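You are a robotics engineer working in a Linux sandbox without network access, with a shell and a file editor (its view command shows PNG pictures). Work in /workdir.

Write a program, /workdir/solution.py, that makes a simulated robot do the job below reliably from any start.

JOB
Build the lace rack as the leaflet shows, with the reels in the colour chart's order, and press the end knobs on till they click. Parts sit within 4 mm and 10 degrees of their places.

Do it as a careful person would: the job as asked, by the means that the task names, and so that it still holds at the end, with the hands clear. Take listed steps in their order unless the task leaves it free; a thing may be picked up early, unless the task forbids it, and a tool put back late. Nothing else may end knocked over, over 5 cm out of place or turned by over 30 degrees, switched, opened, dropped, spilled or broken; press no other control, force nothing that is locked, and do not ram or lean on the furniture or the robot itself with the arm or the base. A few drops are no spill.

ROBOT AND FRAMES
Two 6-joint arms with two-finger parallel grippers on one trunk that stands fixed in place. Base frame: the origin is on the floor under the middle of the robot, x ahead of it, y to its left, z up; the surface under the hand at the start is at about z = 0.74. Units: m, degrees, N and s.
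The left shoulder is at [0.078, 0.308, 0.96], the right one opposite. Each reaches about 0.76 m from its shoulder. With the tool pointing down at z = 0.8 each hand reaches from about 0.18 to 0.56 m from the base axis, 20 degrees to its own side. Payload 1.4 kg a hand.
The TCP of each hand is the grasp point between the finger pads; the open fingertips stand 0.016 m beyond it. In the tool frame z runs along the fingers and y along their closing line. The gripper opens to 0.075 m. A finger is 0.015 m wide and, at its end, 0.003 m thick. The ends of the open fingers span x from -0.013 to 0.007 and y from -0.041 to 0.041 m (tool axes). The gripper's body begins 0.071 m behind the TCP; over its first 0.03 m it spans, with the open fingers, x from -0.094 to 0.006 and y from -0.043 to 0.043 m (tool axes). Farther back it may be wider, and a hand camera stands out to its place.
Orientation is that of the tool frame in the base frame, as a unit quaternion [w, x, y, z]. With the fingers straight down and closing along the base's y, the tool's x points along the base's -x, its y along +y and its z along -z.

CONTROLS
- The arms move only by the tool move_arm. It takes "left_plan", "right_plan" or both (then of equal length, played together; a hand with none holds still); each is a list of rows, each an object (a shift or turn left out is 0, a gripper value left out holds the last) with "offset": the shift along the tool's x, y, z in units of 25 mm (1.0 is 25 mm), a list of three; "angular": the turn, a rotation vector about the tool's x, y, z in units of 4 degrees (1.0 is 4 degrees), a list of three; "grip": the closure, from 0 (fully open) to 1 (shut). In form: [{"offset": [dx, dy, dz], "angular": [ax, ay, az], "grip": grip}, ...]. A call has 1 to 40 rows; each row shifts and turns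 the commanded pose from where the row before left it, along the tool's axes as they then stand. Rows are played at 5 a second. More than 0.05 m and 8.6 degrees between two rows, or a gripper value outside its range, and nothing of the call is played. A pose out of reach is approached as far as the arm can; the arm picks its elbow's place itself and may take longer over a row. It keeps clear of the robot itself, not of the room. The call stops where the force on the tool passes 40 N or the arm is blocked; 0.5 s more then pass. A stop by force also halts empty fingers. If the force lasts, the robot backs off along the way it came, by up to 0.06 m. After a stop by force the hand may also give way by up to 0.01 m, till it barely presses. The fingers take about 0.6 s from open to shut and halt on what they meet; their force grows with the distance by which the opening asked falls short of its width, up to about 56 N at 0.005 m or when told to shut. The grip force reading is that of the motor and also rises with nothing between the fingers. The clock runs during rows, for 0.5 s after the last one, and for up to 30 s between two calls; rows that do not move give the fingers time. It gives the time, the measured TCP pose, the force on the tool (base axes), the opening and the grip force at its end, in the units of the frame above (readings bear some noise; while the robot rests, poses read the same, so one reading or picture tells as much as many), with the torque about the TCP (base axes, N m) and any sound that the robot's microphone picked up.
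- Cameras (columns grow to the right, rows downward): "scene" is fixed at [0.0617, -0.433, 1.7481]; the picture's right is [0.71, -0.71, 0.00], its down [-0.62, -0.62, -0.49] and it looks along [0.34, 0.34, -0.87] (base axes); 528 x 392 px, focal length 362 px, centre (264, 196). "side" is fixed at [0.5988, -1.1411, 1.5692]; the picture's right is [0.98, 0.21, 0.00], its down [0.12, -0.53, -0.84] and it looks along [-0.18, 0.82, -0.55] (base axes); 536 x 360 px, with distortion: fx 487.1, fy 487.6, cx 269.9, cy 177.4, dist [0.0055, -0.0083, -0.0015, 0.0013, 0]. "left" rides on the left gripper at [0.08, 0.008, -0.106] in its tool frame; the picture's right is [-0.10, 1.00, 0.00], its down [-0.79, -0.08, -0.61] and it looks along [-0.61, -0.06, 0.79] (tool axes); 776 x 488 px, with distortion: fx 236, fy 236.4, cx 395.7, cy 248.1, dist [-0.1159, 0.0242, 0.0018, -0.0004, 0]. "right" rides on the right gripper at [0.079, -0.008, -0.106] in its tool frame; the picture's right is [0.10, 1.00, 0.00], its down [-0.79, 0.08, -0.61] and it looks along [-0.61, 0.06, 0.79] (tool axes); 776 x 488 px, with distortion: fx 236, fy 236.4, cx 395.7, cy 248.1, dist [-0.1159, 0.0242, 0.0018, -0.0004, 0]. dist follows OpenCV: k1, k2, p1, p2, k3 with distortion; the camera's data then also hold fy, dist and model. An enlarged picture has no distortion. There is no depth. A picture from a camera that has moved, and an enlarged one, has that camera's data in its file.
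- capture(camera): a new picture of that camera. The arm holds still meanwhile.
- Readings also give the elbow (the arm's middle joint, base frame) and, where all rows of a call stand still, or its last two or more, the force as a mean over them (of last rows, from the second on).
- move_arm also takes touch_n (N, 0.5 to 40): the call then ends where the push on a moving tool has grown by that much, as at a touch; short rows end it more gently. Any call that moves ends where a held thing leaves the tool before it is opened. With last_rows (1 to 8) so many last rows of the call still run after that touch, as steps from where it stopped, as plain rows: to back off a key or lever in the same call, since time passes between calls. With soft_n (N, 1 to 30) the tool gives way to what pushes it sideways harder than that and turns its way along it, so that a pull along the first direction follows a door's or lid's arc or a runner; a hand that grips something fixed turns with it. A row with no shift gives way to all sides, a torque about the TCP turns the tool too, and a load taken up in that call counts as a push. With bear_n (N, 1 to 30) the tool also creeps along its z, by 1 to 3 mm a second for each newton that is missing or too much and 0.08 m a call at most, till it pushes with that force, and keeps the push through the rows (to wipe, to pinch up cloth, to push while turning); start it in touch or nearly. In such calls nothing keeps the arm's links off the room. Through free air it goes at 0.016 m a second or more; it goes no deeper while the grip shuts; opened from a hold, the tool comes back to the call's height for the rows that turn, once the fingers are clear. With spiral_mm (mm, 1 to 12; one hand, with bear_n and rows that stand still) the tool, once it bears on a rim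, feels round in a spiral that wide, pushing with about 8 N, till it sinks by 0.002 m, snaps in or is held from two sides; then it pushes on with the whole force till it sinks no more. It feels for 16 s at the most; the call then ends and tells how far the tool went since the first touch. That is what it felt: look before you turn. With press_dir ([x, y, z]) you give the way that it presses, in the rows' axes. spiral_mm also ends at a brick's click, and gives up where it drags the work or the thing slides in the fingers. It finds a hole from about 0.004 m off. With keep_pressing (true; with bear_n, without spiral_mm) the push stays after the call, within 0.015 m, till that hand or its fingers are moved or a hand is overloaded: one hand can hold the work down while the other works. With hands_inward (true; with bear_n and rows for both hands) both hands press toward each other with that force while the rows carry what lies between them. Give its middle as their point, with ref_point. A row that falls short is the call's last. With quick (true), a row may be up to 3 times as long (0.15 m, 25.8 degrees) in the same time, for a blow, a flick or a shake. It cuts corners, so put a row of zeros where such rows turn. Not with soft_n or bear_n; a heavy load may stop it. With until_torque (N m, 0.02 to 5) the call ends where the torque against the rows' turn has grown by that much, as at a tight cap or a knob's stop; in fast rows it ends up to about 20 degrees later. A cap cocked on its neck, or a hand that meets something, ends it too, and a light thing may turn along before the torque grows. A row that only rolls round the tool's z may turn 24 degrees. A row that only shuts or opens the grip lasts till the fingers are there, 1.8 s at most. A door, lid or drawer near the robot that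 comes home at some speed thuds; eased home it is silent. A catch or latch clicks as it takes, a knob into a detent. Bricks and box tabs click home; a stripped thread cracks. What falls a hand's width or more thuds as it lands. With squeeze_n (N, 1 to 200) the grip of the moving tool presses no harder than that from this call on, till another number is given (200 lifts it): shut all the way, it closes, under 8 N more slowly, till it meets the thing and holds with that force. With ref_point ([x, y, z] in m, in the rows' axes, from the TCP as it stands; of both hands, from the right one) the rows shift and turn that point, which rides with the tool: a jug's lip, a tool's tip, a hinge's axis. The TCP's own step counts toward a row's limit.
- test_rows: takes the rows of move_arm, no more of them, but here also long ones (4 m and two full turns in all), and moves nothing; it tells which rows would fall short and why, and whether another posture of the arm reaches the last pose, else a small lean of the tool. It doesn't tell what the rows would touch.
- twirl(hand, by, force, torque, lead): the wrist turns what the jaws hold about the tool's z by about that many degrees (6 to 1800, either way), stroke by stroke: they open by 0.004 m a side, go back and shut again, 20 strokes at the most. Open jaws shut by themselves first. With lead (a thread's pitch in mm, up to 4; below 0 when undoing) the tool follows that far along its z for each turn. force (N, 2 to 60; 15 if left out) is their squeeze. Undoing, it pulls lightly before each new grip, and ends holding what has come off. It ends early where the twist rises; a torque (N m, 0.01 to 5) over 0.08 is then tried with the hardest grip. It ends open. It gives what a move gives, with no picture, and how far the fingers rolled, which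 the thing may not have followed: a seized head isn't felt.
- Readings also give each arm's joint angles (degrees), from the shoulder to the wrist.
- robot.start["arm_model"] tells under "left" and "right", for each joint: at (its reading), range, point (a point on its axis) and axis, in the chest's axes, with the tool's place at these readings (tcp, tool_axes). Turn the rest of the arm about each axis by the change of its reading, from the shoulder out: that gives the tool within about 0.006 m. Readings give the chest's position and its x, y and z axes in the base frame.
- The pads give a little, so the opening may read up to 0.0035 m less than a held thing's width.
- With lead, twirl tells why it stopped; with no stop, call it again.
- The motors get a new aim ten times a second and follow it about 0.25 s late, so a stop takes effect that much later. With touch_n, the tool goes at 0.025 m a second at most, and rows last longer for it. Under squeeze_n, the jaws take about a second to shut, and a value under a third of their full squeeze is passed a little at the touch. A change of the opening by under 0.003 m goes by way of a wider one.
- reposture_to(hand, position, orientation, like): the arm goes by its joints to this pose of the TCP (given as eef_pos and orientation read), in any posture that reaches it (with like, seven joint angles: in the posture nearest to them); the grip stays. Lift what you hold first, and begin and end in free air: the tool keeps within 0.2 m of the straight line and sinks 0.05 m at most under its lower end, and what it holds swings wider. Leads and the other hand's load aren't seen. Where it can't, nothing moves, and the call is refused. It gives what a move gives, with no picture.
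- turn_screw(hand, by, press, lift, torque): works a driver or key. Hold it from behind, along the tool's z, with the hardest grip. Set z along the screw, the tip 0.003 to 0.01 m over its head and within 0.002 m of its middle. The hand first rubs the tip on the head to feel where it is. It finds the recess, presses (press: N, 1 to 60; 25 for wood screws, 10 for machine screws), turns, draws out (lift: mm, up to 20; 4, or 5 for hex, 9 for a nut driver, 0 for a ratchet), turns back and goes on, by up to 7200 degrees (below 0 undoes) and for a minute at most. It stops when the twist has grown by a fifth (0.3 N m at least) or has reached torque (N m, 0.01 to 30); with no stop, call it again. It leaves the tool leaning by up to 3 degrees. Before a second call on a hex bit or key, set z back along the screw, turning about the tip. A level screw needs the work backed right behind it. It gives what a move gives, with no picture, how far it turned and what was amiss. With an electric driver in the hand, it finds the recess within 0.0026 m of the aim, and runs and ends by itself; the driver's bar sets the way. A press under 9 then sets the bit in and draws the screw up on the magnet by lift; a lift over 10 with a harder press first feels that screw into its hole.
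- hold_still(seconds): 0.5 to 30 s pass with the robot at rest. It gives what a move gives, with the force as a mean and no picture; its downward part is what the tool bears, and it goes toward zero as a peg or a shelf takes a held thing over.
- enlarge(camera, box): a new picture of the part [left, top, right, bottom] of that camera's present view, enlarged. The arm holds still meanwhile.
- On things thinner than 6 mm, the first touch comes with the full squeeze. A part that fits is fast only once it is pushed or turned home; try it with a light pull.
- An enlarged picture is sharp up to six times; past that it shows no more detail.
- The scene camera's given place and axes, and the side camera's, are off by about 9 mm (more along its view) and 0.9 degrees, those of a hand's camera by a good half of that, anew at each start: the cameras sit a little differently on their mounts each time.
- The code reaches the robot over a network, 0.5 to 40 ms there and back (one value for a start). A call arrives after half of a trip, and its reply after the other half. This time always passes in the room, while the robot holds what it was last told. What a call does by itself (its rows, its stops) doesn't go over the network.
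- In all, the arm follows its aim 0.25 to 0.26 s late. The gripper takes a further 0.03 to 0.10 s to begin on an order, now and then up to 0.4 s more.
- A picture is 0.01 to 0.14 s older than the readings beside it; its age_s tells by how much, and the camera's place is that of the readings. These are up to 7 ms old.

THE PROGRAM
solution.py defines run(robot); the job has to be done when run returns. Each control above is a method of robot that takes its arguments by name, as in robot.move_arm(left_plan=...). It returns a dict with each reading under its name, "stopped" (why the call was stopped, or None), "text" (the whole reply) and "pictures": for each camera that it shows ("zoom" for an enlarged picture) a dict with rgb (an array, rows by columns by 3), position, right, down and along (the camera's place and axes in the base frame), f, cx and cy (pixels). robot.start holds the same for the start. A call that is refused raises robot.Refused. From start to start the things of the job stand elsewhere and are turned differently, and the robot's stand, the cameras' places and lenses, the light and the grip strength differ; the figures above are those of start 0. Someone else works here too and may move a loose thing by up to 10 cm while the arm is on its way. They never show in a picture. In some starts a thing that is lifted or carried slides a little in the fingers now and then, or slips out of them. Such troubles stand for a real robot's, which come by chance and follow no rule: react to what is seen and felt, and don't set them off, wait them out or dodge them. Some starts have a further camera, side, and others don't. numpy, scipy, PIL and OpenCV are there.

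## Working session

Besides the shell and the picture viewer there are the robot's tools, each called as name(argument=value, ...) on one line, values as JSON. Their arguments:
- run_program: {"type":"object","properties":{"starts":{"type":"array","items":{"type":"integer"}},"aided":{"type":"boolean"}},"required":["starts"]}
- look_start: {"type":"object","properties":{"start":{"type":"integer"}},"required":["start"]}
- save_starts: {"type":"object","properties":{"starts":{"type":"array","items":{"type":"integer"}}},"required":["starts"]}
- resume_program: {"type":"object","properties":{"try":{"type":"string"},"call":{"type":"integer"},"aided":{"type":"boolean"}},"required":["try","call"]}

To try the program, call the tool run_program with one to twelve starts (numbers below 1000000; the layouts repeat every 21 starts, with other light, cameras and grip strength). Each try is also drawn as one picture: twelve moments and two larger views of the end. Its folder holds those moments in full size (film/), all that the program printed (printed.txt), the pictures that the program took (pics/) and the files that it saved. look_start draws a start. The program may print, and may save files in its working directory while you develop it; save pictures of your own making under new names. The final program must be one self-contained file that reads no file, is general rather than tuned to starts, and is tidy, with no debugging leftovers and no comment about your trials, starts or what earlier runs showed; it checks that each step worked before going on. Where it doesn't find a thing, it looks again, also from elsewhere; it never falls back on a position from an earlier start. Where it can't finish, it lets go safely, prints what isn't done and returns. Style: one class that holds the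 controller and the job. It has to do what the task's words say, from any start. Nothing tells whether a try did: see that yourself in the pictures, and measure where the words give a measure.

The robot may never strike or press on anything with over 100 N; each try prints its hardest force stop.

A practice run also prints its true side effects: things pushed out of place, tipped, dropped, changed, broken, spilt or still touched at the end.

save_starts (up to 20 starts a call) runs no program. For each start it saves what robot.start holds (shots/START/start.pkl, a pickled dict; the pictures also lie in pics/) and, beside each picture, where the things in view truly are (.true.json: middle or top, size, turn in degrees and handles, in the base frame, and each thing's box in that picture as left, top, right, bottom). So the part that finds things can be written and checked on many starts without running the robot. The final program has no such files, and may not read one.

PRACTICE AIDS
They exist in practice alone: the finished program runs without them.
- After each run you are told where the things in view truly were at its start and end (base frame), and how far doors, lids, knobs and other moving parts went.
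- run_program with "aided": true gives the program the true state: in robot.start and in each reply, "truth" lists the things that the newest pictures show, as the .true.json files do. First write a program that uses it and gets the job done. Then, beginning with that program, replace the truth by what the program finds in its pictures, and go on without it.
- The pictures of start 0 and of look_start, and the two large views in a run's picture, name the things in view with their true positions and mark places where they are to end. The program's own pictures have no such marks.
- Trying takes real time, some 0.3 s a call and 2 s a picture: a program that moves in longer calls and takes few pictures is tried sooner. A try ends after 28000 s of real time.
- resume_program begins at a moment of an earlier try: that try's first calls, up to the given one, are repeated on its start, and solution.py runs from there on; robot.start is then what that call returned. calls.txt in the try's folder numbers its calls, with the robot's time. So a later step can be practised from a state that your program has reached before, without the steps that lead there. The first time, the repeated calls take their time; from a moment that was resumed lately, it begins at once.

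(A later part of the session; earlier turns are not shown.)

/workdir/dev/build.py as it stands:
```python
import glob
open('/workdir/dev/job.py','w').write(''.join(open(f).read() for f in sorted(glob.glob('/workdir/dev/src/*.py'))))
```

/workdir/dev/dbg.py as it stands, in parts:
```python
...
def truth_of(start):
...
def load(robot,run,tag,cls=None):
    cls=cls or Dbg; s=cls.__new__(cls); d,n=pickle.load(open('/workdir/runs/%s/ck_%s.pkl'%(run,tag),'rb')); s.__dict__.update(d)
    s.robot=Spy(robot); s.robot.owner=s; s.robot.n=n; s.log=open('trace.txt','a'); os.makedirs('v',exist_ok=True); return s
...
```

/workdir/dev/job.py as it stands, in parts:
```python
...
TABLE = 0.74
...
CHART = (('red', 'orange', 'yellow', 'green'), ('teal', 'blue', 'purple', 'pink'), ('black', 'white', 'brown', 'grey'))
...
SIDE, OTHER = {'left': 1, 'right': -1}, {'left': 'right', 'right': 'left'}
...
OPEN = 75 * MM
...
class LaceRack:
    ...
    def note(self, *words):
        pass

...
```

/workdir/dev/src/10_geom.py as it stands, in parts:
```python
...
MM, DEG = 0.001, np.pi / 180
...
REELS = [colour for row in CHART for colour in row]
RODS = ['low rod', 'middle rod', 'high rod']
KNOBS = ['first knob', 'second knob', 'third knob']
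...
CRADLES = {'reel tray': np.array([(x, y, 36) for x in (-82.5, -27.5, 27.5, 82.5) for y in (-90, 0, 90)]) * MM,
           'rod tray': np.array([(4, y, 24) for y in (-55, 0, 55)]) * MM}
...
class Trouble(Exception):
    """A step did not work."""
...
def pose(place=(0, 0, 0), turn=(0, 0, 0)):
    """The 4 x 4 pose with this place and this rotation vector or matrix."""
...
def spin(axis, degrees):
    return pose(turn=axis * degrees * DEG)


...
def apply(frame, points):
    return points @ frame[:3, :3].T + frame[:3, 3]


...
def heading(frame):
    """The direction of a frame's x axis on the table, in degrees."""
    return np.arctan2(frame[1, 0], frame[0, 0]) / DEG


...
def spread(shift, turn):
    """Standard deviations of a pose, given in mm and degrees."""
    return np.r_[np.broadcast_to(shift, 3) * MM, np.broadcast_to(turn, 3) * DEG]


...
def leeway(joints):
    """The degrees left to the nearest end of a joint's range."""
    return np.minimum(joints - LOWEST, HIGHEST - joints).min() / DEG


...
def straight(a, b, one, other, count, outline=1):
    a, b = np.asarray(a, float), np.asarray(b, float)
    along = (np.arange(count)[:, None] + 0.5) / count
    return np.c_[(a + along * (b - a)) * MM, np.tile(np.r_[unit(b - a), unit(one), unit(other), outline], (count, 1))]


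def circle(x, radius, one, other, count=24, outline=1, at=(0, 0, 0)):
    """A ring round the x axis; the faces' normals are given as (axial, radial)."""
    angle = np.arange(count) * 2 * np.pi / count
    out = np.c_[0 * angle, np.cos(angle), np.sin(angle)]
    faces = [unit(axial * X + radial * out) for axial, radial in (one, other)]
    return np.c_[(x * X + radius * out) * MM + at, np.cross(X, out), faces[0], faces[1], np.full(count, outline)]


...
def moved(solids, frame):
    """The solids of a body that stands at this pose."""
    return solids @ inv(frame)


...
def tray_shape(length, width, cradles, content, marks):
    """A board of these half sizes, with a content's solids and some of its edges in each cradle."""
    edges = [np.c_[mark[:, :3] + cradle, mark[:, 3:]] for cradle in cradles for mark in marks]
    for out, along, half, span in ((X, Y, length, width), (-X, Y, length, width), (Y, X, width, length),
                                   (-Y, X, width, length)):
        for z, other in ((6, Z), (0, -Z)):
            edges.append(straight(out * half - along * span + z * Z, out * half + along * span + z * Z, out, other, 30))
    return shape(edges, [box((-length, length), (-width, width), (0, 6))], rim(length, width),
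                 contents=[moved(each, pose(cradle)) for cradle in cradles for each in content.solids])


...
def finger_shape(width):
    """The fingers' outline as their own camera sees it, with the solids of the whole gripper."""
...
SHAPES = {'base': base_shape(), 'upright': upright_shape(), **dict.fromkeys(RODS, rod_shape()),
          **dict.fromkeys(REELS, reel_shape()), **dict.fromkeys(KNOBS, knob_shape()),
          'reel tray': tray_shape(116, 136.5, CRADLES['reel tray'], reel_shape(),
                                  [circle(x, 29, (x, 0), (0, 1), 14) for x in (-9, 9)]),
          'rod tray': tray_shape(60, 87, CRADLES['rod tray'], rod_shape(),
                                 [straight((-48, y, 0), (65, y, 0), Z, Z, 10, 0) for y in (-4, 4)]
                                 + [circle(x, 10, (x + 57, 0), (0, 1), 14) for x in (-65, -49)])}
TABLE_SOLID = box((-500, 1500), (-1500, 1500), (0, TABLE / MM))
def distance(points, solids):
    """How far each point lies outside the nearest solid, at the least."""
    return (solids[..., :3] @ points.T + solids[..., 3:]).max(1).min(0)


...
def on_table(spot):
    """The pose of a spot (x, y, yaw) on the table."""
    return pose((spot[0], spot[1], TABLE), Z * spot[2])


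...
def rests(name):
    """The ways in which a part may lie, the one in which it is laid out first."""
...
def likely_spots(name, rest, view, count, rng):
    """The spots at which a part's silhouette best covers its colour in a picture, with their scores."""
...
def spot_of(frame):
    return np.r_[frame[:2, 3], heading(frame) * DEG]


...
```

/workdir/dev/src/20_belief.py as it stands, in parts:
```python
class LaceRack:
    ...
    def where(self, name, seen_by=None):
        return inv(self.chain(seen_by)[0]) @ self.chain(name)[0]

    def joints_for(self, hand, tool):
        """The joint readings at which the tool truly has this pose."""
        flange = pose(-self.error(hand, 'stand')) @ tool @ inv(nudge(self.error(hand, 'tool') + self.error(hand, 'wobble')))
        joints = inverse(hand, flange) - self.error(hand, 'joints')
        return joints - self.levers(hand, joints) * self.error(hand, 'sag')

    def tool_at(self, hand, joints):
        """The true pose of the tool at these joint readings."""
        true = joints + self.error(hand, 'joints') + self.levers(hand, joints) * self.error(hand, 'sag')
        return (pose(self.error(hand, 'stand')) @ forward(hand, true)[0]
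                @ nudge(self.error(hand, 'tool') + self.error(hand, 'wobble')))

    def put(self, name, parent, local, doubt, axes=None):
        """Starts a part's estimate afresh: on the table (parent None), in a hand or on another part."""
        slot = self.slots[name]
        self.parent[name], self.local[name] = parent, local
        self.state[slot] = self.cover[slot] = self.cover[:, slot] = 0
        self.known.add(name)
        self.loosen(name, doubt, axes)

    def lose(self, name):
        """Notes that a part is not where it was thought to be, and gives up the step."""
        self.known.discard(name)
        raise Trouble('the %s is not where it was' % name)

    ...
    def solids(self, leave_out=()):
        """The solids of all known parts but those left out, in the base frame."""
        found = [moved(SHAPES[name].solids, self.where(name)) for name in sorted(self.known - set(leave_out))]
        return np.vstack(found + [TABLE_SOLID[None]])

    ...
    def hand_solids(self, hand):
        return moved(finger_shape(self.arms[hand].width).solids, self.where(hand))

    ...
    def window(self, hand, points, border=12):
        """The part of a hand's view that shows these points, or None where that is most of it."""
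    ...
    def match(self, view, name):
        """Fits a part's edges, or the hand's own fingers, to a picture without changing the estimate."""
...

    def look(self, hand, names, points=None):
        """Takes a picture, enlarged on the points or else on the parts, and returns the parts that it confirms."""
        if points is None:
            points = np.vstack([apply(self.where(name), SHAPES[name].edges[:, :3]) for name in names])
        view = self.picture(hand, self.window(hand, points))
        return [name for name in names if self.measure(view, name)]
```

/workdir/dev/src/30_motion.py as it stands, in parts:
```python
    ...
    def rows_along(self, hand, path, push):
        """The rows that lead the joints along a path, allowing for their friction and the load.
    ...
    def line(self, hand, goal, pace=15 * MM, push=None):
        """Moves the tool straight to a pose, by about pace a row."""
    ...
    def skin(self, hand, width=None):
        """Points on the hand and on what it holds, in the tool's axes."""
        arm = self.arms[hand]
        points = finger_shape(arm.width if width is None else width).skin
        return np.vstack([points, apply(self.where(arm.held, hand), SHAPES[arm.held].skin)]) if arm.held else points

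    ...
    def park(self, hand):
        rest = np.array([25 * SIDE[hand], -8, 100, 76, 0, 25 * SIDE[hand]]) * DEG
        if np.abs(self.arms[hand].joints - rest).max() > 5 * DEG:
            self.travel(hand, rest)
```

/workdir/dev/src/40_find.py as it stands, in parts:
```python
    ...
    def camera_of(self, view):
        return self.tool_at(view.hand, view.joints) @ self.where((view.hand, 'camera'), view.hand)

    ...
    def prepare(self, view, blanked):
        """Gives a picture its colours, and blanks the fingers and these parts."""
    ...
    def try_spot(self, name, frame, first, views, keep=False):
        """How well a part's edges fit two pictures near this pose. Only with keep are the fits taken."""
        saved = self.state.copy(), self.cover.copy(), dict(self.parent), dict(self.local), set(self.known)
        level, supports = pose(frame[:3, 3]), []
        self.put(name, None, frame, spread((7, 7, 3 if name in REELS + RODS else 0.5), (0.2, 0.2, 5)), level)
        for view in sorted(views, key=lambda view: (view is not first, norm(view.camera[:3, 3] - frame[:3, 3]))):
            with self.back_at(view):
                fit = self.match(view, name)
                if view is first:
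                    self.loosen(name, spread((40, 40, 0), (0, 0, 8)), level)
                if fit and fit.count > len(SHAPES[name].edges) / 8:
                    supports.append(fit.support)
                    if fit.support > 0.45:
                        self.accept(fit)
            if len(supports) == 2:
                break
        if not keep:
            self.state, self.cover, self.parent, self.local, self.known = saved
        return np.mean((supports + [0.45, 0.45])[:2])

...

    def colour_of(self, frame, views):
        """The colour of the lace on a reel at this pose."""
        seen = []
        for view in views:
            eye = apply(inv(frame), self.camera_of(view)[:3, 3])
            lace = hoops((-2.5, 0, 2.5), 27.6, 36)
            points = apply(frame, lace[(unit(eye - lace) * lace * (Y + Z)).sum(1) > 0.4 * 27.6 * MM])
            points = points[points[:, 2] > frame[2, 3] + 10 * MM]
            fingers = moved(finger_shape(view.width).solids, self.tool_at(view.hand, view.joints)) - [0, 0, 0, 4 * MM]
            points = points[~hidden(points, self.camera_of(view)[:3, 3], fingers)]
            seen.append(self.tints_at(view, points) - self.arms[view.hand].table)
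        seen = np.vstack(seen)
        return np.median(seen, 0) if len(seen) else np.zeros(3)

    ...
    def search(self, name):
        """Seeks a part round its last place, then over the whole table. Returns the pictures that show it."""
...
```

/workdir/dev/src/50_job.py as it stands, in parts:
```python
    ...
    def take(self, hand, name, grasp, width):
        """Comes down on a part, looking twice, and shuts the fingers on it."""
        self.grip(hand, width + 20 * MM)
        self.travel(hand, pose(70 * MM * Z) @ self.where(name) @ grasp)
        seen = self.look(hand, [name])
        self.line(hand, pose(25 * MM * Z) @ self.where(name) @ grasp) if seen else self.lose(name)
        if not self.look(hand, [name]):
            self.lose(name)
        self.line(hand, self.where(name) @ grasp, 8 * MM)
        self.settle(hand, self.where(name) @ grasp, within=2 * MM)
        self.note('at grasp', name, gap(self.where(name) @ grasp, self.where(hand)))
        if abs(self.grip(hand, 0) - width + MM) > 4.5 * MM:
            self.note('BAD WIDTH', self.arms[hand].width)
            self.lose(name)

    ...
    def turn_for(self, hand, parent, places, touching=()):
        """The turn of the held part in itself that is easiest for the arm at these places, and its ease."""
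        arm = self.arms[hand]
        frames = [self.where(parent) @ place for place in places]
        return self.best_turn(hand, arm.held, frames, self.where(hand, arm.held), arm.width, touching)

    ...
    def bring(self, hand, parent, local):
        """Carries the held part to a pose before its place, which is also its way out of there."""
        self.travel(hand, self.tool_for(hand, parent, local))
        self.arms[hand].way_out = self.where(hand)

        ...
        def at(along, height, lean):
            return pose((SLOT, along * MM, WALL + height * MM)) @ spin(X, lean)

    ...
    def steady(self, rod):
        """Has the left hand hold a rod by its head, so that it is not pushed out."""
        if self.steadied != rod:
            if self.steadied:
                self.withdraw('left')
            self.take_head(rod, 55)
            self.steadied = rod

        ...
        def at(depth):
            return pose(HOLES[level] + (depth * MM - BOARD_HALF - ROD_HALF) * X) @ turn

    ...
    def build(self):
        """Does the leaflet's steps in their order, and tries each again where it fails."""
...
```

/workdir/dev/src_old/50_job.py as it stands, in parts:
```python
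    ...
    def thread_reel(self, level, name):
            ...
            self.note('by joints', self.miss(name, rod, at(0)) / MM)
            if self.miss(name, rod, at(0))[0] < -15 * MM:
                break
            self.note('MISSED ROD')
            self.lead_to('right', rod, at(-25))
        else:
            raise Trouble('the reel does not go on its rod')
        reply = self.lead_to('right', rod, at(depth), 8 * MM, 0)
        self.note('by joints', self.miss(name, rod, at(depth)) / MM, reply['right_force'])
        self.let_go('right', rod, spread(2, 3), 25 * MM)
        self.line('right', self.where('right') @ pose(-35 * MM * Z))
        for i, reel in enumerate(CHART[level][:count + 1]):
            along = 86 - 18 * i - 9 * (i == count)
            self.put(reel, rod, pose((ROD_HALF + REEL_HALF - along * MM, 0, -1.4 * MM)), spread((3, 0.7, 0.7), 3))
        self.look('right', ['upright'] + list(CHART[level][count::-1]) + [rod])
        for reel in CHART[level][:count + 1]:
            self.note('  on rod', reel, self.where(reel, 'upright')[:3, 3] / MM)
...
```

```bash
        self.hang_rod(level, depth, -3)

    def fit_rod(self, level):
        """Starts a rod in its hole, takes it again by its head and pushes it home."""
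        def at(depth):
            return pose(HOLES[level] + (depth * MM - BOARD_HALF - ROD_HALF) * X)

        rod = RODS[level]
        if self.parent[rod] != 'upright' or rod not in self.known:
            self.start_rod(level)
        self.take_head(rod, 35)
        hold = self.where('left', rod)
        try:
            for depth, push in ((42, 0), (115, 0), (113, 2), (113.5, 0)):
                reply = self.line('left', self.where('upright') @ at(depth) @ hold, 8 * MM, push * self.where('upright')[:3, 0])
                self.note('pushed', depth, gap(at(depth) @ hold, self.where('left', 'upright')), reply['left_force'])
        finally:
            self.hang_rod(level, min((self.where('left', 'upright') @ inv(hold))[0, 3] - at(0)[0, 3], 113 * MM))
        self.withdraw('left')
        if rod not in self.look('left', ['upright', rod]) or self.miss(rod, 'upright', at(113))[0] < -3 * MM:
            raise Trouble('the %s is not home' % rod)
        self.note('home', gap(at(113), self.where(rod, 'upright')))
        self.true(rod)

    def thread_reel(self, level, count):
        """Threads a reel on a rod, as far as the fingers allow; they push the reel before it home."""
        def at(depth):
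            return pose((ROD_HALF + REEL_HALF - depth * MM) * X) @ turn

        rod, name, turn, depth = RODS[level], CHART[level][count], np.eye(4), 85 - 18 * count - 8
        self.pick('right', name)
        self.steady(rod)
        turn, ease = self.turn_for('right', rod, [at(-25), at(depth)], [rod, *CHART[level]])
        self.note('ease', ease)
        self.bring('right', rod, at(-25))
        for _ in range(4):
            self.loosen(rod, spread((1, 0, 0), (0, 1, 0.7)), self.where('upright') @ pose(HOLES[level]))
            self.look('right', ['upright', rod, name])
            self.note('bore', self.miss(name, rod, at(0)) / MM)
            self.lead_to('right', rod, at(-12))
            for hand in SIDE:
                self.look(hand, [rod, name])
                self.note('bore', hand, self.miss(name, rod, at(0)) / MM)
            self.line_up('right', rod, at(-4), (0, 0, 0), Y + Z, 1.2 * MM)
            self.lead_to('right', rod, at(22), 5 * MM, 0)
            self.note('by joints', self.miss(name, rod, at(0)) / MM)
            if self.miss(name, rod, at(0))[0] < -15 * MM:
                break
            self.note('MISSED ROD')
            self.lead_to('right', rod, at(-25))
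        else:
            raise Trouble('the %s reel does not go on its rod' % name)
        self.lead_to('right', rod, at(depth), 8 * MM, 0)
        self.note('by joints', self.miss(name, rod, at(depth)) / MM)
        self.let_go('right', rod, spread(2, 3), 7.5 * MM)
        self.withdraw('right', 35 * MM)
        for i, reel in enumerate(CHART[level][:count + 1]):
            along = 85 - 18 * i - 8 * (i == count)
            self.put(reel, rod, pose((ROD_HALF + REEL_HALF - along * MM, 0, -1.2 * MM)), spread((3, 0.7, 0.7), 3))
        if name not in self.look('right', ['upright', *CHART[level][count::-1], rod]) + self.look('left', [name]):
            self.note('UNSEEN ON ROD', name)
        self.note('  on rod', np.array([self.where(reel, 'upright')[0, 3] for reel in CHART[level][:count + 1]]) / MM, self.where(rod, 'upright')[0, 3] / MM)

    def press_knob(self, level):
        """Starts a knob on a rod and presses it on till it snaps, against the other hand on the rod's head."""
        def at(depth, up=0):
            return pose((ROD_HALF + KNOB_HALF - depth * MM, 0, up * MM)) @ spin(Z, 180) @ turn

        def squeeze(force, rows):
            self.send(**{hand: self.rows_along(hand, [joints[hand]] * rows, force * SIDE[hand] * along) for hand in SIDE})

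        rod, name, last, turn = RODS[level], KNOBS[level], CHART[level][-1], np.eye(4)
        if name not in self.known:
            self.search(name)
        if self.best_hold('right', name, PRESSING_HOLDS)[0] < 0.6:
            self.clear_hands()
            self.move_knob(name, apply(self.where('base'), np.array([0.135, -0.08, 0]))[:2])
        self.pick('right', name, PRESSING_HOLDS)
        self.steady(rod)
        turn, ease = self.turn_for('right', rod, [at(-45, 26), at(-30), at(13)], [rod, last])
        self.note('ease', ease)
        self.bring('right', rod, at(-45, 26))
        self.arms['right'].way_out = self.tool_for('right', rod, at(-35))
        for _ in range(3):
            self.lead_to('right', rod, at(-20, 26))
            self.loosen(rod, spread((1, 0, 0), (0, 1, 0.7)), self.where('upright') @ pose(HOLES[level]))
            self.look('left', ['upright', rod, name, last])
            self.look('right', ['upright', 'base', name, last, rod])
            self.look('right', [last, rod, name], apply(self.where(rod), hoops([65], 38)))
            self.note('knob', self.miss(name, rod, at(0)) / MM, gap(at(-20, 26), self.where(name, rod)))
            self.lead_to('right', rod, at(-10))
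            self.look('right', ['upright', name, last])
            self.note('knob', self.miss(name, rod, at(0)) / MM)
            self.line_up('right', rod, at(-4), KNOB_HALF * X, Y + Z, 1 * MM)
            self.heard = ''
            self.lead_to('right', rod, at(13), 4 * MM, 0)
            self.note('by joints', self.miss(name, rod, at(0)) / MM)
            joints = {'left': self.arms['left'].joints, 'right': self.joints_for('right', self.tool_for('right', rod, at(13)))}
            along = self.where(rod)[:3, 0]
            for force in (3, 6, 9, 13, 17):
                if 'snap' not in self.heard and 'click' not in self.heard:
                    squeeze(force, 4)
                    self.note('press', force, self.miss(name, rod, at(0)) / MM, self.where('left', rod)[:3, 3] / MM)
            squeeze(0, 8)
            if 'snap' in self.heard or 'click' in self.heard:
                break
            self.note('NO SNAP')
            self.lead_to('right', rod, at(-20), 5 * MM, 0)
        else:
            raise Trouble('the %s does not snap on' % name)
        self.let_go('right', rod, spread(2, 2))
        self.put(name, rod, at(13), spread((3, 0.5, 0.5), 1))
        self.withdraw('right', 40 * MM)
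        self.withdraw('left')
        self.watch('right', apply(self.where(rod), ROD_HALF * X), 30, 15, 0.2)
        if name not in self.look('right', ['upright', name, last]):
            self.note('UNSEEN ON ROD', name)
        self.note('knob at', self.where(name, 'upright')[:3, 3] / MM)
        self.true(rod)

    def build(self):
        """Does the leaflet's steps in their order, and tries each again where it fails."""
        steps = [('finding the parts', self.survey), ('the upright', self.seat_upright)]
        steps += [('the ' + rod, self.fit_rod, level) for level, rod in enumerate(RODS)]
        steps += [('the %s reel' % reel, self.thread_reel, *divmod(i, 4)) for i, reel in enumerate(REELS)]
        steps += [('the ' + knob, self.press_knob, level) for level, knob in enumerate(KNOBS)]
        failures = 0
        while steps and failures < 5:
            title, step, *arguments = steps[0]
            self.note('STEP', title)
            try:
                step(*arguments)
                steps, failures = steps[1:], 0
            except Trouble as trouble:
                print('%s: %s' % (title, trouble))
                self.note('TROUBLE', trouble)
                failures += 1
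                self.clear_hands()
        self.clear_hands()
        print('Not done: ' + ', '.join(step[0] for step in steps) if steps else 'The lace rack is built.')


def run(robot):
    LaceRack(robot).build()
E
python3 build.py; cat > f2.py <<'E'
from dbg import *
import sys
class O(Off):
    def grip(s,*a): pass
    def park(s,h): pass
    def travel(s,h,T): pass
    def search(s,n): print('SEARCH',n); raise Trouble(n)
    def picture(s,h,w=None):
        s.k+=1; k=s.k
        if s.old: k=[0,1,2,3,4,5,6,5,6,7,8,9,10,11,12,11,12][k]
        v=s.goto(s.run,k); v.joints,v.width=s.arms[h].joints,s.arms[h].width; return v
    def match(s,*a): return LaceRack.match(s,*a)
def fresh(run):
    st=int(run.split('start')[1]); d,_,_=restore(run,1); r=SimpleNamespace(start=pickle.load(open('/workdir/shots/%d/start.pkl'%(st%21%20),'rb'))); s=O.__new__(O); LaceRack.__init__(s,r); s.run=run; s.k=0; s.old=run<'021'
    for h in SIDE: s.arms[h].mount=d.arms[h].mount; s.arms[h].lens=d.arms[h].lens
    return s
if __name__=='__main__':
  runs=sorted(os.path.basename(r) for a in sys.argv[1].split(',') for r in glob.glob('/workdir/runs/'+(a if '_' in a else a+'_*')))
  for run in runs:
    st=int(run.split('start')[1]); s=fresh(run); s.verbose=len(sys.argv)>2; T=truth_of(st); t0=time.time(); out=[]
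    try: s.survey()
    except Trouble: pass
    for n in ['base','upright']+RODS+REELS:
        if n not in s.known: out.append('-'); continue
        W=s.where(n); t=min([T[k] for k in (RODS if n in RODS else [n])],key=lambda t:norm(t[:3,3]-W[:3,3])); per=180 if n in REELS else 360
        out.append('%.0f'%(norm(t[:3,3]-W[:3,3])/MM)+('/%.0f'%((heading(W)-heading(t)+per/2)%per-per/2) if n in('base','upright',RODS[1],'red') else ''))
    print(run,' '.join(out),[(s.where(k)[:2,3]*1000).astype(int).tolist() for k in KNOBS if k in s.known],'%.0fs'%(time.time()-t0),flush=True)
E
(python3 f2.py 014_start0,014_start1,014_start10,014_start12 v > /tmp/a.log 2>&1 & python3 f2.py 014_start19,014_start4,014_start7,014_start9 v > /tmp/b.log 2>&1; wait); grep -hv "candidate\|  reel" /tmp/a.log /tmp/b.log
```

```text
014_start0 2/0 5/0 3 3/0 3 3/0 3 3 3 3 3 3 3 3 3 3 3 [[316, 282], [622, 377]] 23s
014_start1 3/-1 3/-1 5 4/-1 5 7/-1 8 5 7 6 6 7 7 5 8 6 7 [[250, 489], [494, 320], [563, 351]] 23s
014_start10 9/-1 8/-1 6 7/-0 7 11/-0 12 11 12 11 11 12 12 11 12 11 11 [[276, 143], [346, 159], [309, -153]] 22s
014_start12 5/-0 7/-0 66 26/-106 43 4/-0 4 4 4 4 4 4 4 4 4 4 4 [[414, 376], [355, 126], [488, 300]] 21s
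014_start19 14/1 9/1 16 14/1 15 15/0 16 15 16 16 15 16 16 15 16 15 15 [[600, 386], [624, 63], [386, 153]] 23s
014_start4 7/-1 13/-1 14 13/-1 14 9/-1 9 6 6 6 8 7 7 7 9 8 10 [[532, 270], [308, 399], [369, 479]] 22s
014_start7 12/1 12/-0 9 10/1 9 9/0 9 9 9 9 9 9 9 9 9 9 10 [[547, 83], [378, 307], [341, 481]] 22s
014_start9 16/-1 13/-1 9 11/-0 8 18/-0 19 17 18 18 17 18 18 17 18 18 18 [[457, 234], [458, 236], [345, 102]] 23s
```

```bash
cd /workdir/dev; cat /tmp/a.log /tmp/b.log | python3 -c "
import sys,re,collections
d=collections.OrderedDict(); worst=(0,)
for l in sys.stdin:
    m=re.match(r'\s+candidate (.*?) ([\d.]+) \[(.*)\]',l)
    if m: d.setdefault(m[1],[]).append('%.2f(%s)'%(float(m[2]),','.join('%.0f'%float(x) for x in m[3].split())))
    elif l.startswith('  reel'):
        a=re.match(r'  reel (\w+) ([\d.]+) \[(.*)\]',l); v=[float(x) for x in a[3].split()]; worst=max(worst,(round(float(a[2])*100/v[1],2),a[1]))
    else:
        print(l.split()[0],worst); worst=(0,)
        for k,v in d.items(): print('   ',k,' '.join(v[:10 if 'knob' in k else 5]))
        d.clear()
"
```

```text
014_start0 (0.3, 'red')
    base 2.48(473,47,29) 2.47(482,52,26) 1.68(473,47,-151) 1.68(475,54,-150) 1.10(527,62,9)
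    upright 2.11(442,447,-94) 2.11(450,456,-91) 2.08(436,460,-98) 1.96(437,428,-84) 1.73(501,458,-92)
    reel tray 1.93(484,-295,-88) 1.90(451,-303,102) 1.90(482,-300,-92) 1.11(492,-280,-170) 0.88(576,-318,-107)
    rod tray 2.10(494,308,-80) 2.08(501,313,-80) 2.07(499,313,-84) 2.04(497,312,-86) 1.98(492,311,95)
    first knob 2.19(317,286,-17) 2.19(317,279,-43) 2.19(319,278,-44) 2.18(316,286,-24) 2.13(317,281,1) 2.13(316,280,-15) 1.98(619,377,-14) 1.32(235,755,-36) 1.28(221,-189,-10) 1.25(298,755,-69)
014_start1 (0.31, 'grey')
    base 2.32(406,108,-107) 2.31(404,69,-102) 1.66(386,39,-123) 1.58(414,103,70) 1.47(403,106,73)
    upright 1.71(452,493,-113) 1.62(469,556,-84) 1.56(405,529,-82) 1.42(334,-126,-20) 1.28(437,-68,-118)
    reel tray 1.91(448,-208,-114) 1.90(448,-209,65) 1.90(451,-206,68) 1.89(438,-205,-118) 1.41(448,-210,43)
    rod tray 2.05(356,362,-62) 2.04(356,359,-65) 1.97(369,352,-53) 1.90(364,364,114) 1.88(366,361,117)
    first knob 2.34(250,490,-30) 2.27(491,320,-36) 2.26(249,488,-37) 2.23(497,324,51) 2.21(496,322,102) 2.20(494,321,-11) 2.09(563,352,8) 2.06(564,352,11) 1.85(554,344,-19) 1.45(451,361,-10)
014_start10 (0.31, 'orange')
    base 2.25(531,-62,171) 2.24(505,-61,-170) 1.63(530,-64,-0) 1.41(528,-40,98) 1.39(532,-90,-30)
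    upright 2.35(404,408,-55) 2.32(402,405,-57) 2.31(395,396,-56) 2.27(398,393,-54) 1.68(407,414,124)
    reel tray 1.87(412,-340,-84) 1.87(414,-337,90) 0.96(487,-388,59) 0.93(476,-314,-144) 0.90(467,-337,70)
    rod tray 2.16(536,169,-97) 2.08(543,168,-97) 2.06(541,166,-96) 1.99(536,173,79) 1.97(539,165,82)
    first knob 2.33(279,148,-48) 2.30(280,145,74) 2.29(277,147,-16) 2.23(277,144,-12) 2.23(279,143,-9) 2.22(278,142,10) 2.14(347,162,2) 2.14(346,160,-5) 2.14(312,-156,31) 2.14(350,163,46)
014_start12 (0.29, 'red')
    base 2.39(531,78,13) 2.37(530,68,9) 2.23(534,8,-0) 1.76(516,62,-162) 1.63(521,73,-173)
    upright 2.12(490,566,-64) 1.84(445,543,-65) 1.79(486,557,107) 1.73(452,545,114) 1.13(364,-266,-159)
    reel tray 1.89(472,-292,108) 1.88(497,-275,117) 1.87(520,-267,-78) 1.70(460,-293,-74) 1.46(505,-235,-63)
    rod tray 1.36(609,376,172) 1.22(607,365,-9) 1.14(616,358,50) 1.07(609,353,-127) 0.91(272,-292,-174)
    first knob 2.13(409,374,-42) 2.12(410,374,-16) 2.08(356,127,-3) 2.04(413,377,39) 2.04(356,127,-20) 2.04(354,126,-3) 2.03(355,132,-26) 2.03(355,130,-62) 2.02(354,125,-19) 2.02(489,300,36)
014_start19 (0.37, 'white')
    base 2.42(511,-87,69) 2.41(516,-82,65) 1.61(506,-77,-107) 1.32(513,-75,-111) 1.12(419,423,91)
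    upright 2.18(388,318,-98) 2.12(395,328,-95) 2.12(388,318,-97) 2.05(404,323,-94) 1.42(469,312,85)
    reel tray 1.98(441,-389,-96) 1.95(444,-380,80) 1.12(434,-388,5) 1.02(451,-392,-175) 0.93(374,-401,-3)
    rod tray 2.13(533,208,-81) 2.11(527,215,-75) 2.00(524,210,-80) 1.99(524,207,96) 1.98(536,204,-84)
    first knob 2.24(597,386,23) 2.22(627,66,19) 2.19(625,65,2) 2.17(627,62,-15) 2.16(622,63,11) 2.16(624,62,-29) 2.14(388,155,10) 2.14(388,156,13) 2.11(384,152,-8) 2.10(383,149,16)
014_start4 (0.33, 'grey')
    base 2.49(387,147,87) 2.48(394,146,86) 1.59(380,145,-97) 1.53(397,148,-94) 0.91(381,145,150)
    upright 2.17(498,575,-72) 1.75(492,568,108) 1.69(441,549,110) 1.52(455,555,-69) 1.10(466,376,17)
    reel tray 1.89(438,-211,91) 1.84(445,-209,90) 1.84(439,-210,-91) 1.83(437,-206,83) 1.35(502,-179,-74)
    rod tray 2.14(520,397,-102) 2.00(517,386,-106) 1.96(522,403,86) 1.82(489,387,83) 1.81(521,402,82)
    first knob 2.37(530,273,24) 2.35(532,270,59) 2.31(309,400,24) 2.26(309,403,89) 2.20(369,479,-29) 2.16(369,473,42) 2.16(531,268,-12) 2.15(530,269,16) 2.12(370,471,-48) 2.08(368,477,-47)
014_start7 (0.32, 'grey')
    base 2.26(344,-88,-168) 2.25(368,-86,175) 1.33(367,-83,8) 1.05(360,-80,-4) 0.99(339,-142,-76)
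    upright 2.08(457,378,-86) 2.07(451,384,-85) 1.96(458,376,-84) 1.94(451,374,-83) 1.52(438,385,93)
    reel tray 1.91(388,-356,95) 1.90(370,-366,-81) 1.78(393,-364,96) 1.78(381,-364,-77) 0.99(401,-353,29)
    rod tray 2.06(394,175,-93) 2.04(394,169,-92) 2.00(398,174,-88) 1.95(391,176,-96) 1.88(400,170,96)
    first knob 2.13(548,83,-42) 2.11(544,82,-8) 2.10(547,82,24) 2.07(379,305,26) 2.06(376,303,-14) 2.05(378,302,28) 2.05(341,477,-17) 2.04(341,482,-46) 2.03(378,308,38) 2.03(379,307,-23)
014_start9 (0.42, 'grey')
    base 2.42(380,-114,-116) 2.39(383,-112,-118) 1.64(384,-117,65) 1.62(381,-106,72) 1.53(443,-147,-112)
    upright 2.34(447,379,-88) 2.33(445,380,-91) 2.32(434,383,-92) 2.32(443,380,-92) 1.97(505,380,-92)
    reel tray 1.92(389,-404,78) 1.90(368,-400,-106) 1.79(372,-402,-98) 1.78(378,-397,-102) 1.32(330,-376,92)
    rod tray 1.94(288,225,-68) 1.93(290,219,-69) 1.91(287,221,114) 1.90(300,225,-61) 1.88(285,217,106)
    first knob 2.25(458,235,-30) 2.24(463,244,16) 2.23(464,242,-23) 2.19(348,105,37) 2.19(350,107,10) 2.18(459,234,-33) 2.17(344,103,-16) 2.16(347,102,-53) 2.15(459,234,-55) 2.15(344,100,0)
```

```bash
cd /workdir/dev; python3 - <<'E'
p='src/40_find.py'; s=open(p).read()
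old=s[s.index("        if not keep:\n            self.state"):s.index("    def colour_of")]
s=s.replace(old,'''        fitted = self.where(name)
        if not keep:
            self.state, self.cover, self.parent, self.local, self.known = saved
        return np.mean((supports + [0.45, 0.45])[:2]), fitted

    def find(self, names, views, ways=1):
        """Searches pictures for parts of one kind, in so many ways of lying. Tells whether all were found."""
        name, missing, seen, ranked = names[0], list(names), [], []
        self.known -= set(names)
        beneath = {'base', *CRADLES} if name in REELS + RODS else set()
        for view in views:
            self.prepare(view, self.known - beneath)
            for rest in rests(name)[:ways]:
                seen += [(score, on_table(spot) @ rest, view)
                         for score, spot in likely_spots(name, rest, view, 2 + 2 * len(names), self.rng) if score > 0.2]
        for score, frame, view in sorted(seen, key=lambda each: -each[0])[:12 * len(names)]:
            support, fitted = self.try_spot(name, frame, view, views)
            ranked.append((score + 2 * support, fitted, frame, view))
        for merit, fitted, frame, view in sorted(ranked, key=lambda each: -each[0]):
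            self.note('  candidate', name, merit, spot_of(fitted) * [1000, 1000, 1 / DEG])
            points = apply(fitted, SHAPES[name].skin) + 4 * MM * Z
            taken = self.known - beneath and np.percentile(distance(points, self.solids(beneath)[:-1]), 20) < 3 * MM
            if missing and merit > (1.75 if name in KNOBS else 1.55) and not taken:
                self.try_spot(missing.pop(0), frame, view, views, True)
        return not missing

''')
open(p,'w').write(s)
p='src/10_geom.py'; s=open(p).read()
s=s.replace("""                                 [straight((-48, y, 0), (65, y, 0), Z, Z, 10, 0) for y in (-4, 4)]
                                 + [circle(x, 10, (x + 57, 0), (0, 1), 14) for x in (-65, -49)])}""","""                                 [straight((-48, y, 0), (65, y, 0), Z, Z, 8, 0) for y in (-4, 4)]
                                 + [straight((-65, y, 0), (-49, y, 0), Z, Z, 8, 0) for y in (-10.5, 10.5)]
                                 + [circle(x, 10, (x + 57, 0), (0, 1), 30) for x in (-65, -49)])}""")
s=s.replace("out * half + along * span + z * Z, out, other, 30))","out * half + along * span + z * Z, out, other,\n                                  int(span / 4)))")
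open(p,'w').write(s)
E
cat > cand.py <<'E'
import sys,re,collections
d=collections.OrderedDict(); worst=(0,)
def flush():
    for k,v in d.items():
        u=[]
        for a in v:
            if not any(abs(a[1]-b[1])+abs(a[2]-b[2])<20 and ('knob' in k or abs((a[3]-b[3]+180)%360-180)<15) for b in u): u.append(a)
        print('   ',k,' '.join('%.2f(%.0f,%.0f,%.0f)'%tuple(a) for a in u[:5 if 'knob' in k else 3]),end=';')
    print(); d.clear()
for l in sys.stdin:
    m=re.search(r'\s+candidate (.*?) ([\d.]+) \[(.*)\]',l)
    if m: d.setdefault(m[1],[]).append([float(m[2])]+[float(x) for x in m[3].split()])
    elif '  reel' in l:
        a=re.search(r'  reel (\w+) ([\d.]+) \[(.*)\]',l); v=[float(x) for x in a[3].split()]; worst=max(worst,(round(float(a[2])*100/v[1],2),a[1]))
    elif re.match(r'\d+_start',l): print(l.strip(),worst); worst=(0,); flush()
if d: print(worst); flush()
E
python3 build.py; (python3 f2.py 014_start0,014_start1,014_start10,014_start12 v > /tmp/a.log 2>&1 & python3 f2.py 014_start19,014_start4,014_start7,014_start9 v > /tmp/b.log 2>&1; wait); cat /tmp/a.log /tmp/b.log | python3 cand.py | cut -c1-700 | sed 's/base.*rod tray/rod tray/'
```

```text
014_start0 3/0 6/0 1 2/1 2 3/0 3 3 3 3 3 3 3 3 3 3 3 [[316, 280], [621, 377]] 26s (0.27, 'orange')
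    rod tray 1.87(500,312,-82) 1.64(499,311,97) 1.21(518,311,8);    first knob 2.19(316,280,-4) 1.98(622,378,-67) 1.47(368,139,-160) 1.44(498,-82,78) 1.42(398,152,-70);
014_start1 3/-1 3/-1 5 4/-1 4 8/-1 9 6 7 6 6 7 8 5 8 7 7 [[250, 489], [494, 320], [562, 351]] 24s (0.29, 'grey')
    rod tray 1.88(358,364,-63) 1.53(361,363,117) 1.14(305,380,-133);    first knob 2.38(250,490,62) 2.25(494,321,-71) 2.13(563,351,-49) 1.54(412,410,-39) 1.54(441,353,112);
014_start10 8/-1 8/-1 6 7/0 6 11/-0 11 11 11 11 11 11 11 10 11 11 11 [[276, 143], [347, 160], [309, -152]] 26s (0.31, 'orange')
    rod tray 1.88(542,171,-99) 1.71(543,168,80) 1.16(521,183,179);    first knob 2.33(277,145,30) 2.17(348,161,31) 2.13(310,-153,22) 1.41(320,339,59) 1.34(600,113,-94);
014_start12 6/0 5/0 - - - - - - - - - - - - - - - [] 19s (0,)
    rod tray 1.32(604,368,88) 1.20(613,374,175) 1.07(619,386,25);
014_start19 14/1 9/1 15 14/1 15 15/0 16 15 16 16 15 16 16 15 16 15 15 [[599, 386], [624, 63], [385, 153]] 26s (0.37, 'white')
    rod tray 1.83(527,206,-85) 1.66(527,205,94) 1.34(520,191,-100);    first knob 2.24(599,386,123) 2.23(625,64,101) 2.14(386,154,-128) 1.66(592,229,101) 1.49(599,166,127);
014_start4 7/-1 13/-1 13 12/-0 13 9/-1 9 6 5 6 8 7 7 6 9 7 9 [[532, 270], [308, 400], [369, 479]] 24s (0.33, 'grey')
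    rod tray 1.82(521,400,-98) 1.59(520,400,81) 1.01(494,388,-149);    first knob 2.37(532,271,-55) 2.32(309,400,7) 2.21(370,480,-139) 1.71(590,408,-62) 1.65(581,342,90);
014_start7 12/1 12/-0 10 11/1 10 9/0 9 9 9 9 10 9 9 10 9 9 10 [[547, 83], [378, 307], [343, 482]] 25s (0.32, 'grey')
    rod tray 1.80(395,173,-92) 1.64(395,172,88) 1.05(392,179,-126);    first knob 2.10(548,83,-62) 2.07(379,307,63) 2.06(344,482,171) 1.76(417,-174,-140) 1.74(379,-172,88);
014_start9 16/-1 12/-1 10 12/-0 9 18/-0 19 18 18 18 18 18 19 17 19 18 18 [[458, 236], [345, 101], [417, 459]] 25s (0.42, 'grey')
    rod tray 1.74(288,226,-65) 1.68(288,223,114) 1.25(282,226,140);    first knob 2.23(459,236,107) 2.21(345,103,10) 1.91(417,459,-126) 1.59(343,277,0) 1.57(626,126,130);
```

```bash
cd /workdir/dev; python3 - <<'E'
p='src/40_find.py'; s=open(p).read()
s=s.replace("(1.75 if name in KNOBS else 1.55)","(1.85 if name in KNOBS else 1.55)")
s+='''
    def check_ends(self, view, rod):
        """Makes sure, from a close picture, that a rod's head is at the end where it is thought to be."""
        view.camera, frame = self.camera_of(view), self.where(rod)
        (one, _), (other, fitted) = (self.try_spot(rod, frame @ spin(Z, turn), view, [view]) for turn in (0, 180))
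        self.note('  ends', one, other)
        if other > one:
            self.put(rod, None, fitted, spread(3, (0.1, 1, 2)))
            raise Trouble('the %s lies the other way round' % rod)
'''
open(p,'w').write(s)
p='src/20_belief.py'; s=open(p).read()
old=s[s.index("    def look(self"):]
s=s.replace(old,'''    def close_up(self, hand, names):
        points = np.vstack([apply(self.where(name), SHAPES[name].edges[:, :3]) for name in names])
        return self.picture(hand, self.window(hand, points))

    def look(self, hand, names, points=None):
        """Takes a picture, enlarged on the points or else on the parts, and returns the parts that it confirms."""
        view = self.close_up(hand, names) if points is None else self.picture(hand, self.window(hand, points))
        return [name for name in names if self.measure(view, name)]
''')
open(p,'w').write(s)
p='src/50_job.py'; s=open(p).read()
s=s.replace('''        seen = self.look(hand, [name])
        self.line(hand, pose(25 * MM * Z) @ self.where(name) @ grasp) if seen else self.lose(name)
        if not''','''        view = self.close_up(hand, [name])
        if name in RODS:
            self.check_ends(view, name)
        if not self.measure(view, name):
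            self.lose(name)
        self.line(hand, pose(25 * MM * Z) @ self.where(name) @ grasp)
        if not''')
open(p,'w').write(s)
E
python3 build.py; cat > mock.py <<'E'
from dbg import *
import sys
from scipy.spatial.transform import Rotation as Ro
class M(LaceRack):
    def send(s,**plans):
        for h,rows in plans.items():
            a=s.arms[h]; s.t+=0.2*len(rows)+0.5
            if 'grip' in rows[0]: a.width=OPEN*(1-rows[0]['grip']) or s.expect
        s.heard+='snap'; return {'left_force':0,'right_force':0}
    def play(s,h,path,push=None):
        a=s.arms[h]; s.send(**{h:s.rows_along(h,path,0 if push is None else push)}); pts=s.skin(h); fn=[f.name for f in traceback.extract_stack()[-4:-1]]
        if 'travel' in fn:
            S=np.vstack([s.solids([a.held]),s.hand_solids(OTHER[h])]); r=[distance(apply(s.tool_at(h,j),pts),S).min()/MM for j in path]
            if min(r)<min(r[0],r[-1],12)-3 or min(r)<2: s.out.append('%s:%s room %.0f'%(s.step,fn[-2],min(r)))
        L=min(leeway(j) for j in path)
        if L<1: s.out.append('%s:%s lee %.0f'%(s.step,fn[-2],L))
        a.joints=path[-1]; return {'left_force':0,'right_force':0}
    def take(s,h,n,g,w): s.expect=w; super().take(h,n,g,w)
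    def take_head(s,*a): s.expect=.019; super().take_head(*a)
    def picture(s,*a): return None
    def measure(s,*a): return True
    def check_ends(s,*a): pass
    def true(s,n): pass
    def note(s,*w):
        if w[0]=='STEP': s.step=w[1][4:]
        if w[0] in('PICK','ease','knob to') and w[-1]<0.7: s.out.append('%s:%s %.2f'%(s.step,w[0],w[-1]))
        if w[0]=='TROUBLE': s.out.append('TROUBLE %s'%w[1])
        if w[0]=='knob to': s.out.append('k%d,%d'%tuple(w[1]))
    def survey(s):
        for h in SIDE: s.park(h)
        T=truth_of(s.st); c=np.mean([T[k][:3,3] for k in REELS],0); T['reel tray']=pose((*c[:2],TABLE))@spin(Z,heading(T['red'])); T['rod tray']=T[RODS[1]]@pose((-.004,0,-.024))
        for n in T: s.put(n,None,T[n],spread(1,1))
        for k,p in zip(KNOBS,KN.get(s.st,[None]*3)):
            while p is None or (s.st not in KN and distance(np.array([[p[0]*MM,p[1]*MM,.743]]),s.solids()[:-1])[0]<.04): p=s.rng.uniform((230,-150),(640,580))
            s.put(k,None,pose((p[0]*MM,p[1]*MM,TABLE))@rests(k)[0],spread(1,1))
KN={1:[[250,489],[494,320],[562,351]],10:[[276,143],[347,160],[309,-152]],19:[[599,386],[624,63],[385,153]],4:[[532,270],[308,400],[369,479]],7:[[547,83],[378,307],[343,482]],9:[[458,236],[345,101],[417,459]],12:[[414,376],[355,126],[488,300]]}
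for st in eval(sys.argv[1]):
    s=M(SimpleNamespace(start=pickle.load(open('/workdir/shots/%d/start.pkl'%st,'rb')))); s.st=st; s.t=0; s.out=[]; s.rng=np.random.default_rng(st); t0=time.time(); s.build()
    print(st,'t %.0f cpu %.0f'%(s.t,time.time()-t0),'; '.join(dict.fromkeys(s.out)),flush=True)
E
(python3 mock.py 'range(0,10)' > /tmp/a.log 2>&1 & python3 mock.py 'range(10,20)' > /tmp/b.log 2>&1; wait); cat /tmp/a.log /tmp/b.log | grep -v "is built" | cut -c1-900
```

```text
0 t 676 cpu 34 red reel:ease 0.44; teal reel:ease 0.43; black reel:ease 0.42; k295,-90
1 t 692 cpu 33 red reel:ease 0.44; teal reel:ease 0.43; black reel:ease 0.39; k280,-45
2 t 692 cpu 43 ing the parts:park lee -3; k280,-135; red reel:ease 0.44; teal reel:ease 0.43; black reel:ease 0.42; k295,-90
3 t 683 cpu 36 ing the parts:park lee 0; red reel:ease 0.44; teal reel:ease 0.43; black reel:ease 0.41; k280,-60
4 t 729 cpu 41 red reel:ease 0.44; teal reel:ease 0.43; black reel:ease 0.41; k280,-45
the upright: the right hand cannot reach
5 t 771 cpu 45 k280,255; TROUBLE the right hand cannot reach; red reel:ease 0.44; teal reel:ease 0.43; black reel:ease 0.41; k280,-60
6 t 688 cpu 42 k280,-60; high rod:PICK 0.56; red reel:ease 0.44; teal reel:ease 0.43; black reel:ease 0.39; k325,-45
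7 t 697 cpu 36 ing the parts:park lee 1; red reel:ease 0.45; teal reel:ease 0.44; black reel:ease 0.43; k295,-135
8 t 660 cpu 36 k355,180; red reel:ease 0.44; teal reel:ease 0.43; black reel:ease 0.42; k295,-90; second knob:take room -2; third knob:take room -4
9 t 689 cpu 36 ing the parts:park lee -1; k385,135; low rod:PICK 0.17; middle rod:PICK 0.38; red reel:ease 0.44; teal reel:ease 0.43; black reel:ease 0.43; k295,-120; second knob:take room -16; second knob:take_head room -15; second knob:bring room -18
10 t 610 cpu 34 red reel:ease 0.44; teal reel:ease 0.43; black reel:ease 0.43; second knob:take room -15
11 t 692 cpu 34 upright:withdraw lee -2; upright:watch lee -2; red reel:ease 0.44; teal reel:ease 0.43; black reel:ease 0.42; k295,-105; third knob:withdraw lee -1; third knob:park lee -1
12 t 718 cpu 40 k340,180; upright:take lee -0; high rod:PICK 0.20; red reel:ease 0.44; teal reel:ease 0.43; black reel:ease 0.42; k295,-90; second knob:take room -12; second knob:take_head room -10; second knob:bring room -7
13 t 652 cpu 41 red reel:ease 0.44; teal reel:ease 0.43; black reel:ease 0.42; k310,-90
14 t 698 cpu 45 red reel:ease 0.44; teal reel:ease 0.43; black reel:ease 0.41; first knob:take room -2; k280,-60; first knob:set_down room -5
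15 t 667 cpu 36 upright:take lee -0; red reel:ease 0.44; teal reel:ease 0.43; black reel:ease 0.42; k295,-90
16 t 684 cpu 42 k280,195; red reel:ease 0.44; teal reel:ease 0.43; black reel:ease 0.42; k295,-105; third knob:withdraw lee -1; third knob:park lee -1
17 t 626 cpu 32 ing the parts:park lee -3; red reel:ease 0.44; teal reel:ease 0.44; black reel:ease 0.43; first knob:PICK 0.65; k295,-120
18 t 687 cpu 40 k295,-180; k430,-225; red reel:ease 0.44; teal reel:ease 0.43; black reel:ease 0.43; k295,-120
19 t 709 cpu 42 red reel:ease 0.44; teal reel:ease 0.43; black reel:ease 0.43; k295,-120; third knob:take room -10
```

```bash
cd /workdir/dev; python3 - <<'E'
p='src/50_job.py'; s=open(p).read()
s=s.replace('''        self.steady(rod)
        turn, ease = self.turn_for('right', rod, [at(-25), at(depth)], [rod, *CHART[level]])
        self.note('ease', ease)
        self.bring('right', rod, at(-25))
''','''        turn, ease = self.turn_for('right', rod, [at(-25), at(depth)], ['upright', rod, *CHART[level]])
        self.note('ease', ease)
        self.bring('right', rod, at(-25))
        self.steady(rod)
''')
s=s.replace('''        self.steady(rod)
        turn, ease = self.turn_for('right', rod, [at(-45, 26), at(-30), at(13)], [rod, last])
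        self.note('ease', ease)
        self.bring('right', rod, at(-45, 26))
''','''        turn, ease = self.turn_for('right', rod, [at(-45, 26), at(-30), at(13)], [rod, last])
        self.note('ease', ease)
        self.bring('right', rod, at(-45, 26))
        self.steady(rod)
''')
open(p,'w').write(s)
s=open('mock.py').read()
s=s.replace("s.out.append('%s:%s room %.0f'%(s.step,fn[-2],min(r)))","s.out.append('%s:%s room %.0f %s at %d/%d'%(s.step,fn[-2],min(r),s.hit(h,path[int(np.argmin(r))]),np.argmin(r),len(r)))")
s=s.replace("    def take(s","""    def hit(s,h,j):
        P=apply(s.tool_at(h,j),s.skin(h)); d={n:distance(P,moved(SHAPES[n].solids,s.where(n))).min() for n in s.known if n!=s.arms[h].held}; d['hand']=distance(P,s.hand_solids(OTHER[h])).min(); d['table']=P[:,2].min()-TABLE; return min(d,key=d.get)
    def best_hold(s,h,n,o,frame=None):
        r=super().best_hold(h,n,o,frame)
        if r[0]<0.6 and n not in KNOBS:
            T=s.where(n)@r[1]; j=s.joints_for(h,T); s.out.append('%s %s %s room %.0f %s'%(n,(j/DEG).round(),(s.joints_for(h,pose(.05*Z)@T)/DEG).round(),distance(apply(T,finger_shape(r[2]+.02).skin),s.solids([n])).min()/MM,T[:3,2]*10))
        return r
    def take(s""")
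s=s.replace("s.out.append('TROUBLE %s'%w[1])","s.out.append('TROUBLE %s %s'%(w[1],[f.name for f in traceback.extract_tb(w[1].__traceback__)]))")
open('mock.py','w').write(s)
E
python3 build.py; (python3 mock.py '(5,6,8,9)' > /tmp/a.log 2>&1 & python3 mock.py '(10,12,14,19)' > /tmp/b.log 2>&1; wait); cat /tmp/a.log /tmp/b.log | grep -v "is built" | cut -c1-900
```

```text
the upright: the right hand cannot reach
5 t 772 cpu 44 k280,255; TROUBLE the right hand cannot reach ['build', 'seat_upright', 'place_base', 'drag_base', 'withdraw', 'line']; k280,-60
6 t 688 cpu 38 k280,-60; high rod [ 19.  72.  50.  38.  30. -66.] [ 19.  67.  48.  45.  30. -66.] room 2 [ 4.4 -3.8 -8.1]; high rod:PICK 0.56; k325,-45
8 t 661 cpu 35 k355,180; k295,-90; second knob:take room -2 hand at 34/41; second knob:bring room -3 hand at 6/34; third knob:take room -4 hand at 26/34; third knob:bring room -4 hand at 7/31
9 t 688 cpu 36 ing the parts:park lee -1; k385,135; low rod [   3.   28.  141.   31.   30. -112.] [   3.   17.  140.   44.   30. -112.] room 2 [-2.8 -5.1 -8.1]; low rod:PICK 0.17; middle rod [   5.   27.  136.   29.   25. -110.] [   5.   17.  134.   41.   25. -110.] room 5 [-1.5 -4.5 -8.8]; middle rod:PICK 0.38; k295,-120; second knob:take room -16 hand at 28/32; second knob:bring room -14 hand at 3/31
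10 t 610 cpu 35 second knob:take room -15 hand at 32/39; second knob:bring room -14 hand at 6/34
12 t 716 cpu 42 k340,180; upright:take lee -0; high rod [ 16.  72.  57.  14.  25. -83.] [ 16.  66.  56.  20.  25. -83.] room 1 [ 6.5 -2.5 -7.2]; high rod:PICK 0.20; k295,-90; second knob:take room -12 hand at 33/34; second knob:bring room -11 hand at 2/31
14 t 698 cpu 40 first knob:take room -2 high rod at 20/21; k280,-60; first knob:set_down room -5 high rod at 3/24
19 t 709 cpu 42 k295,-120; third knob:take room -10 hand at 31/40; third knob:bring room -10 hand at 7/31
```

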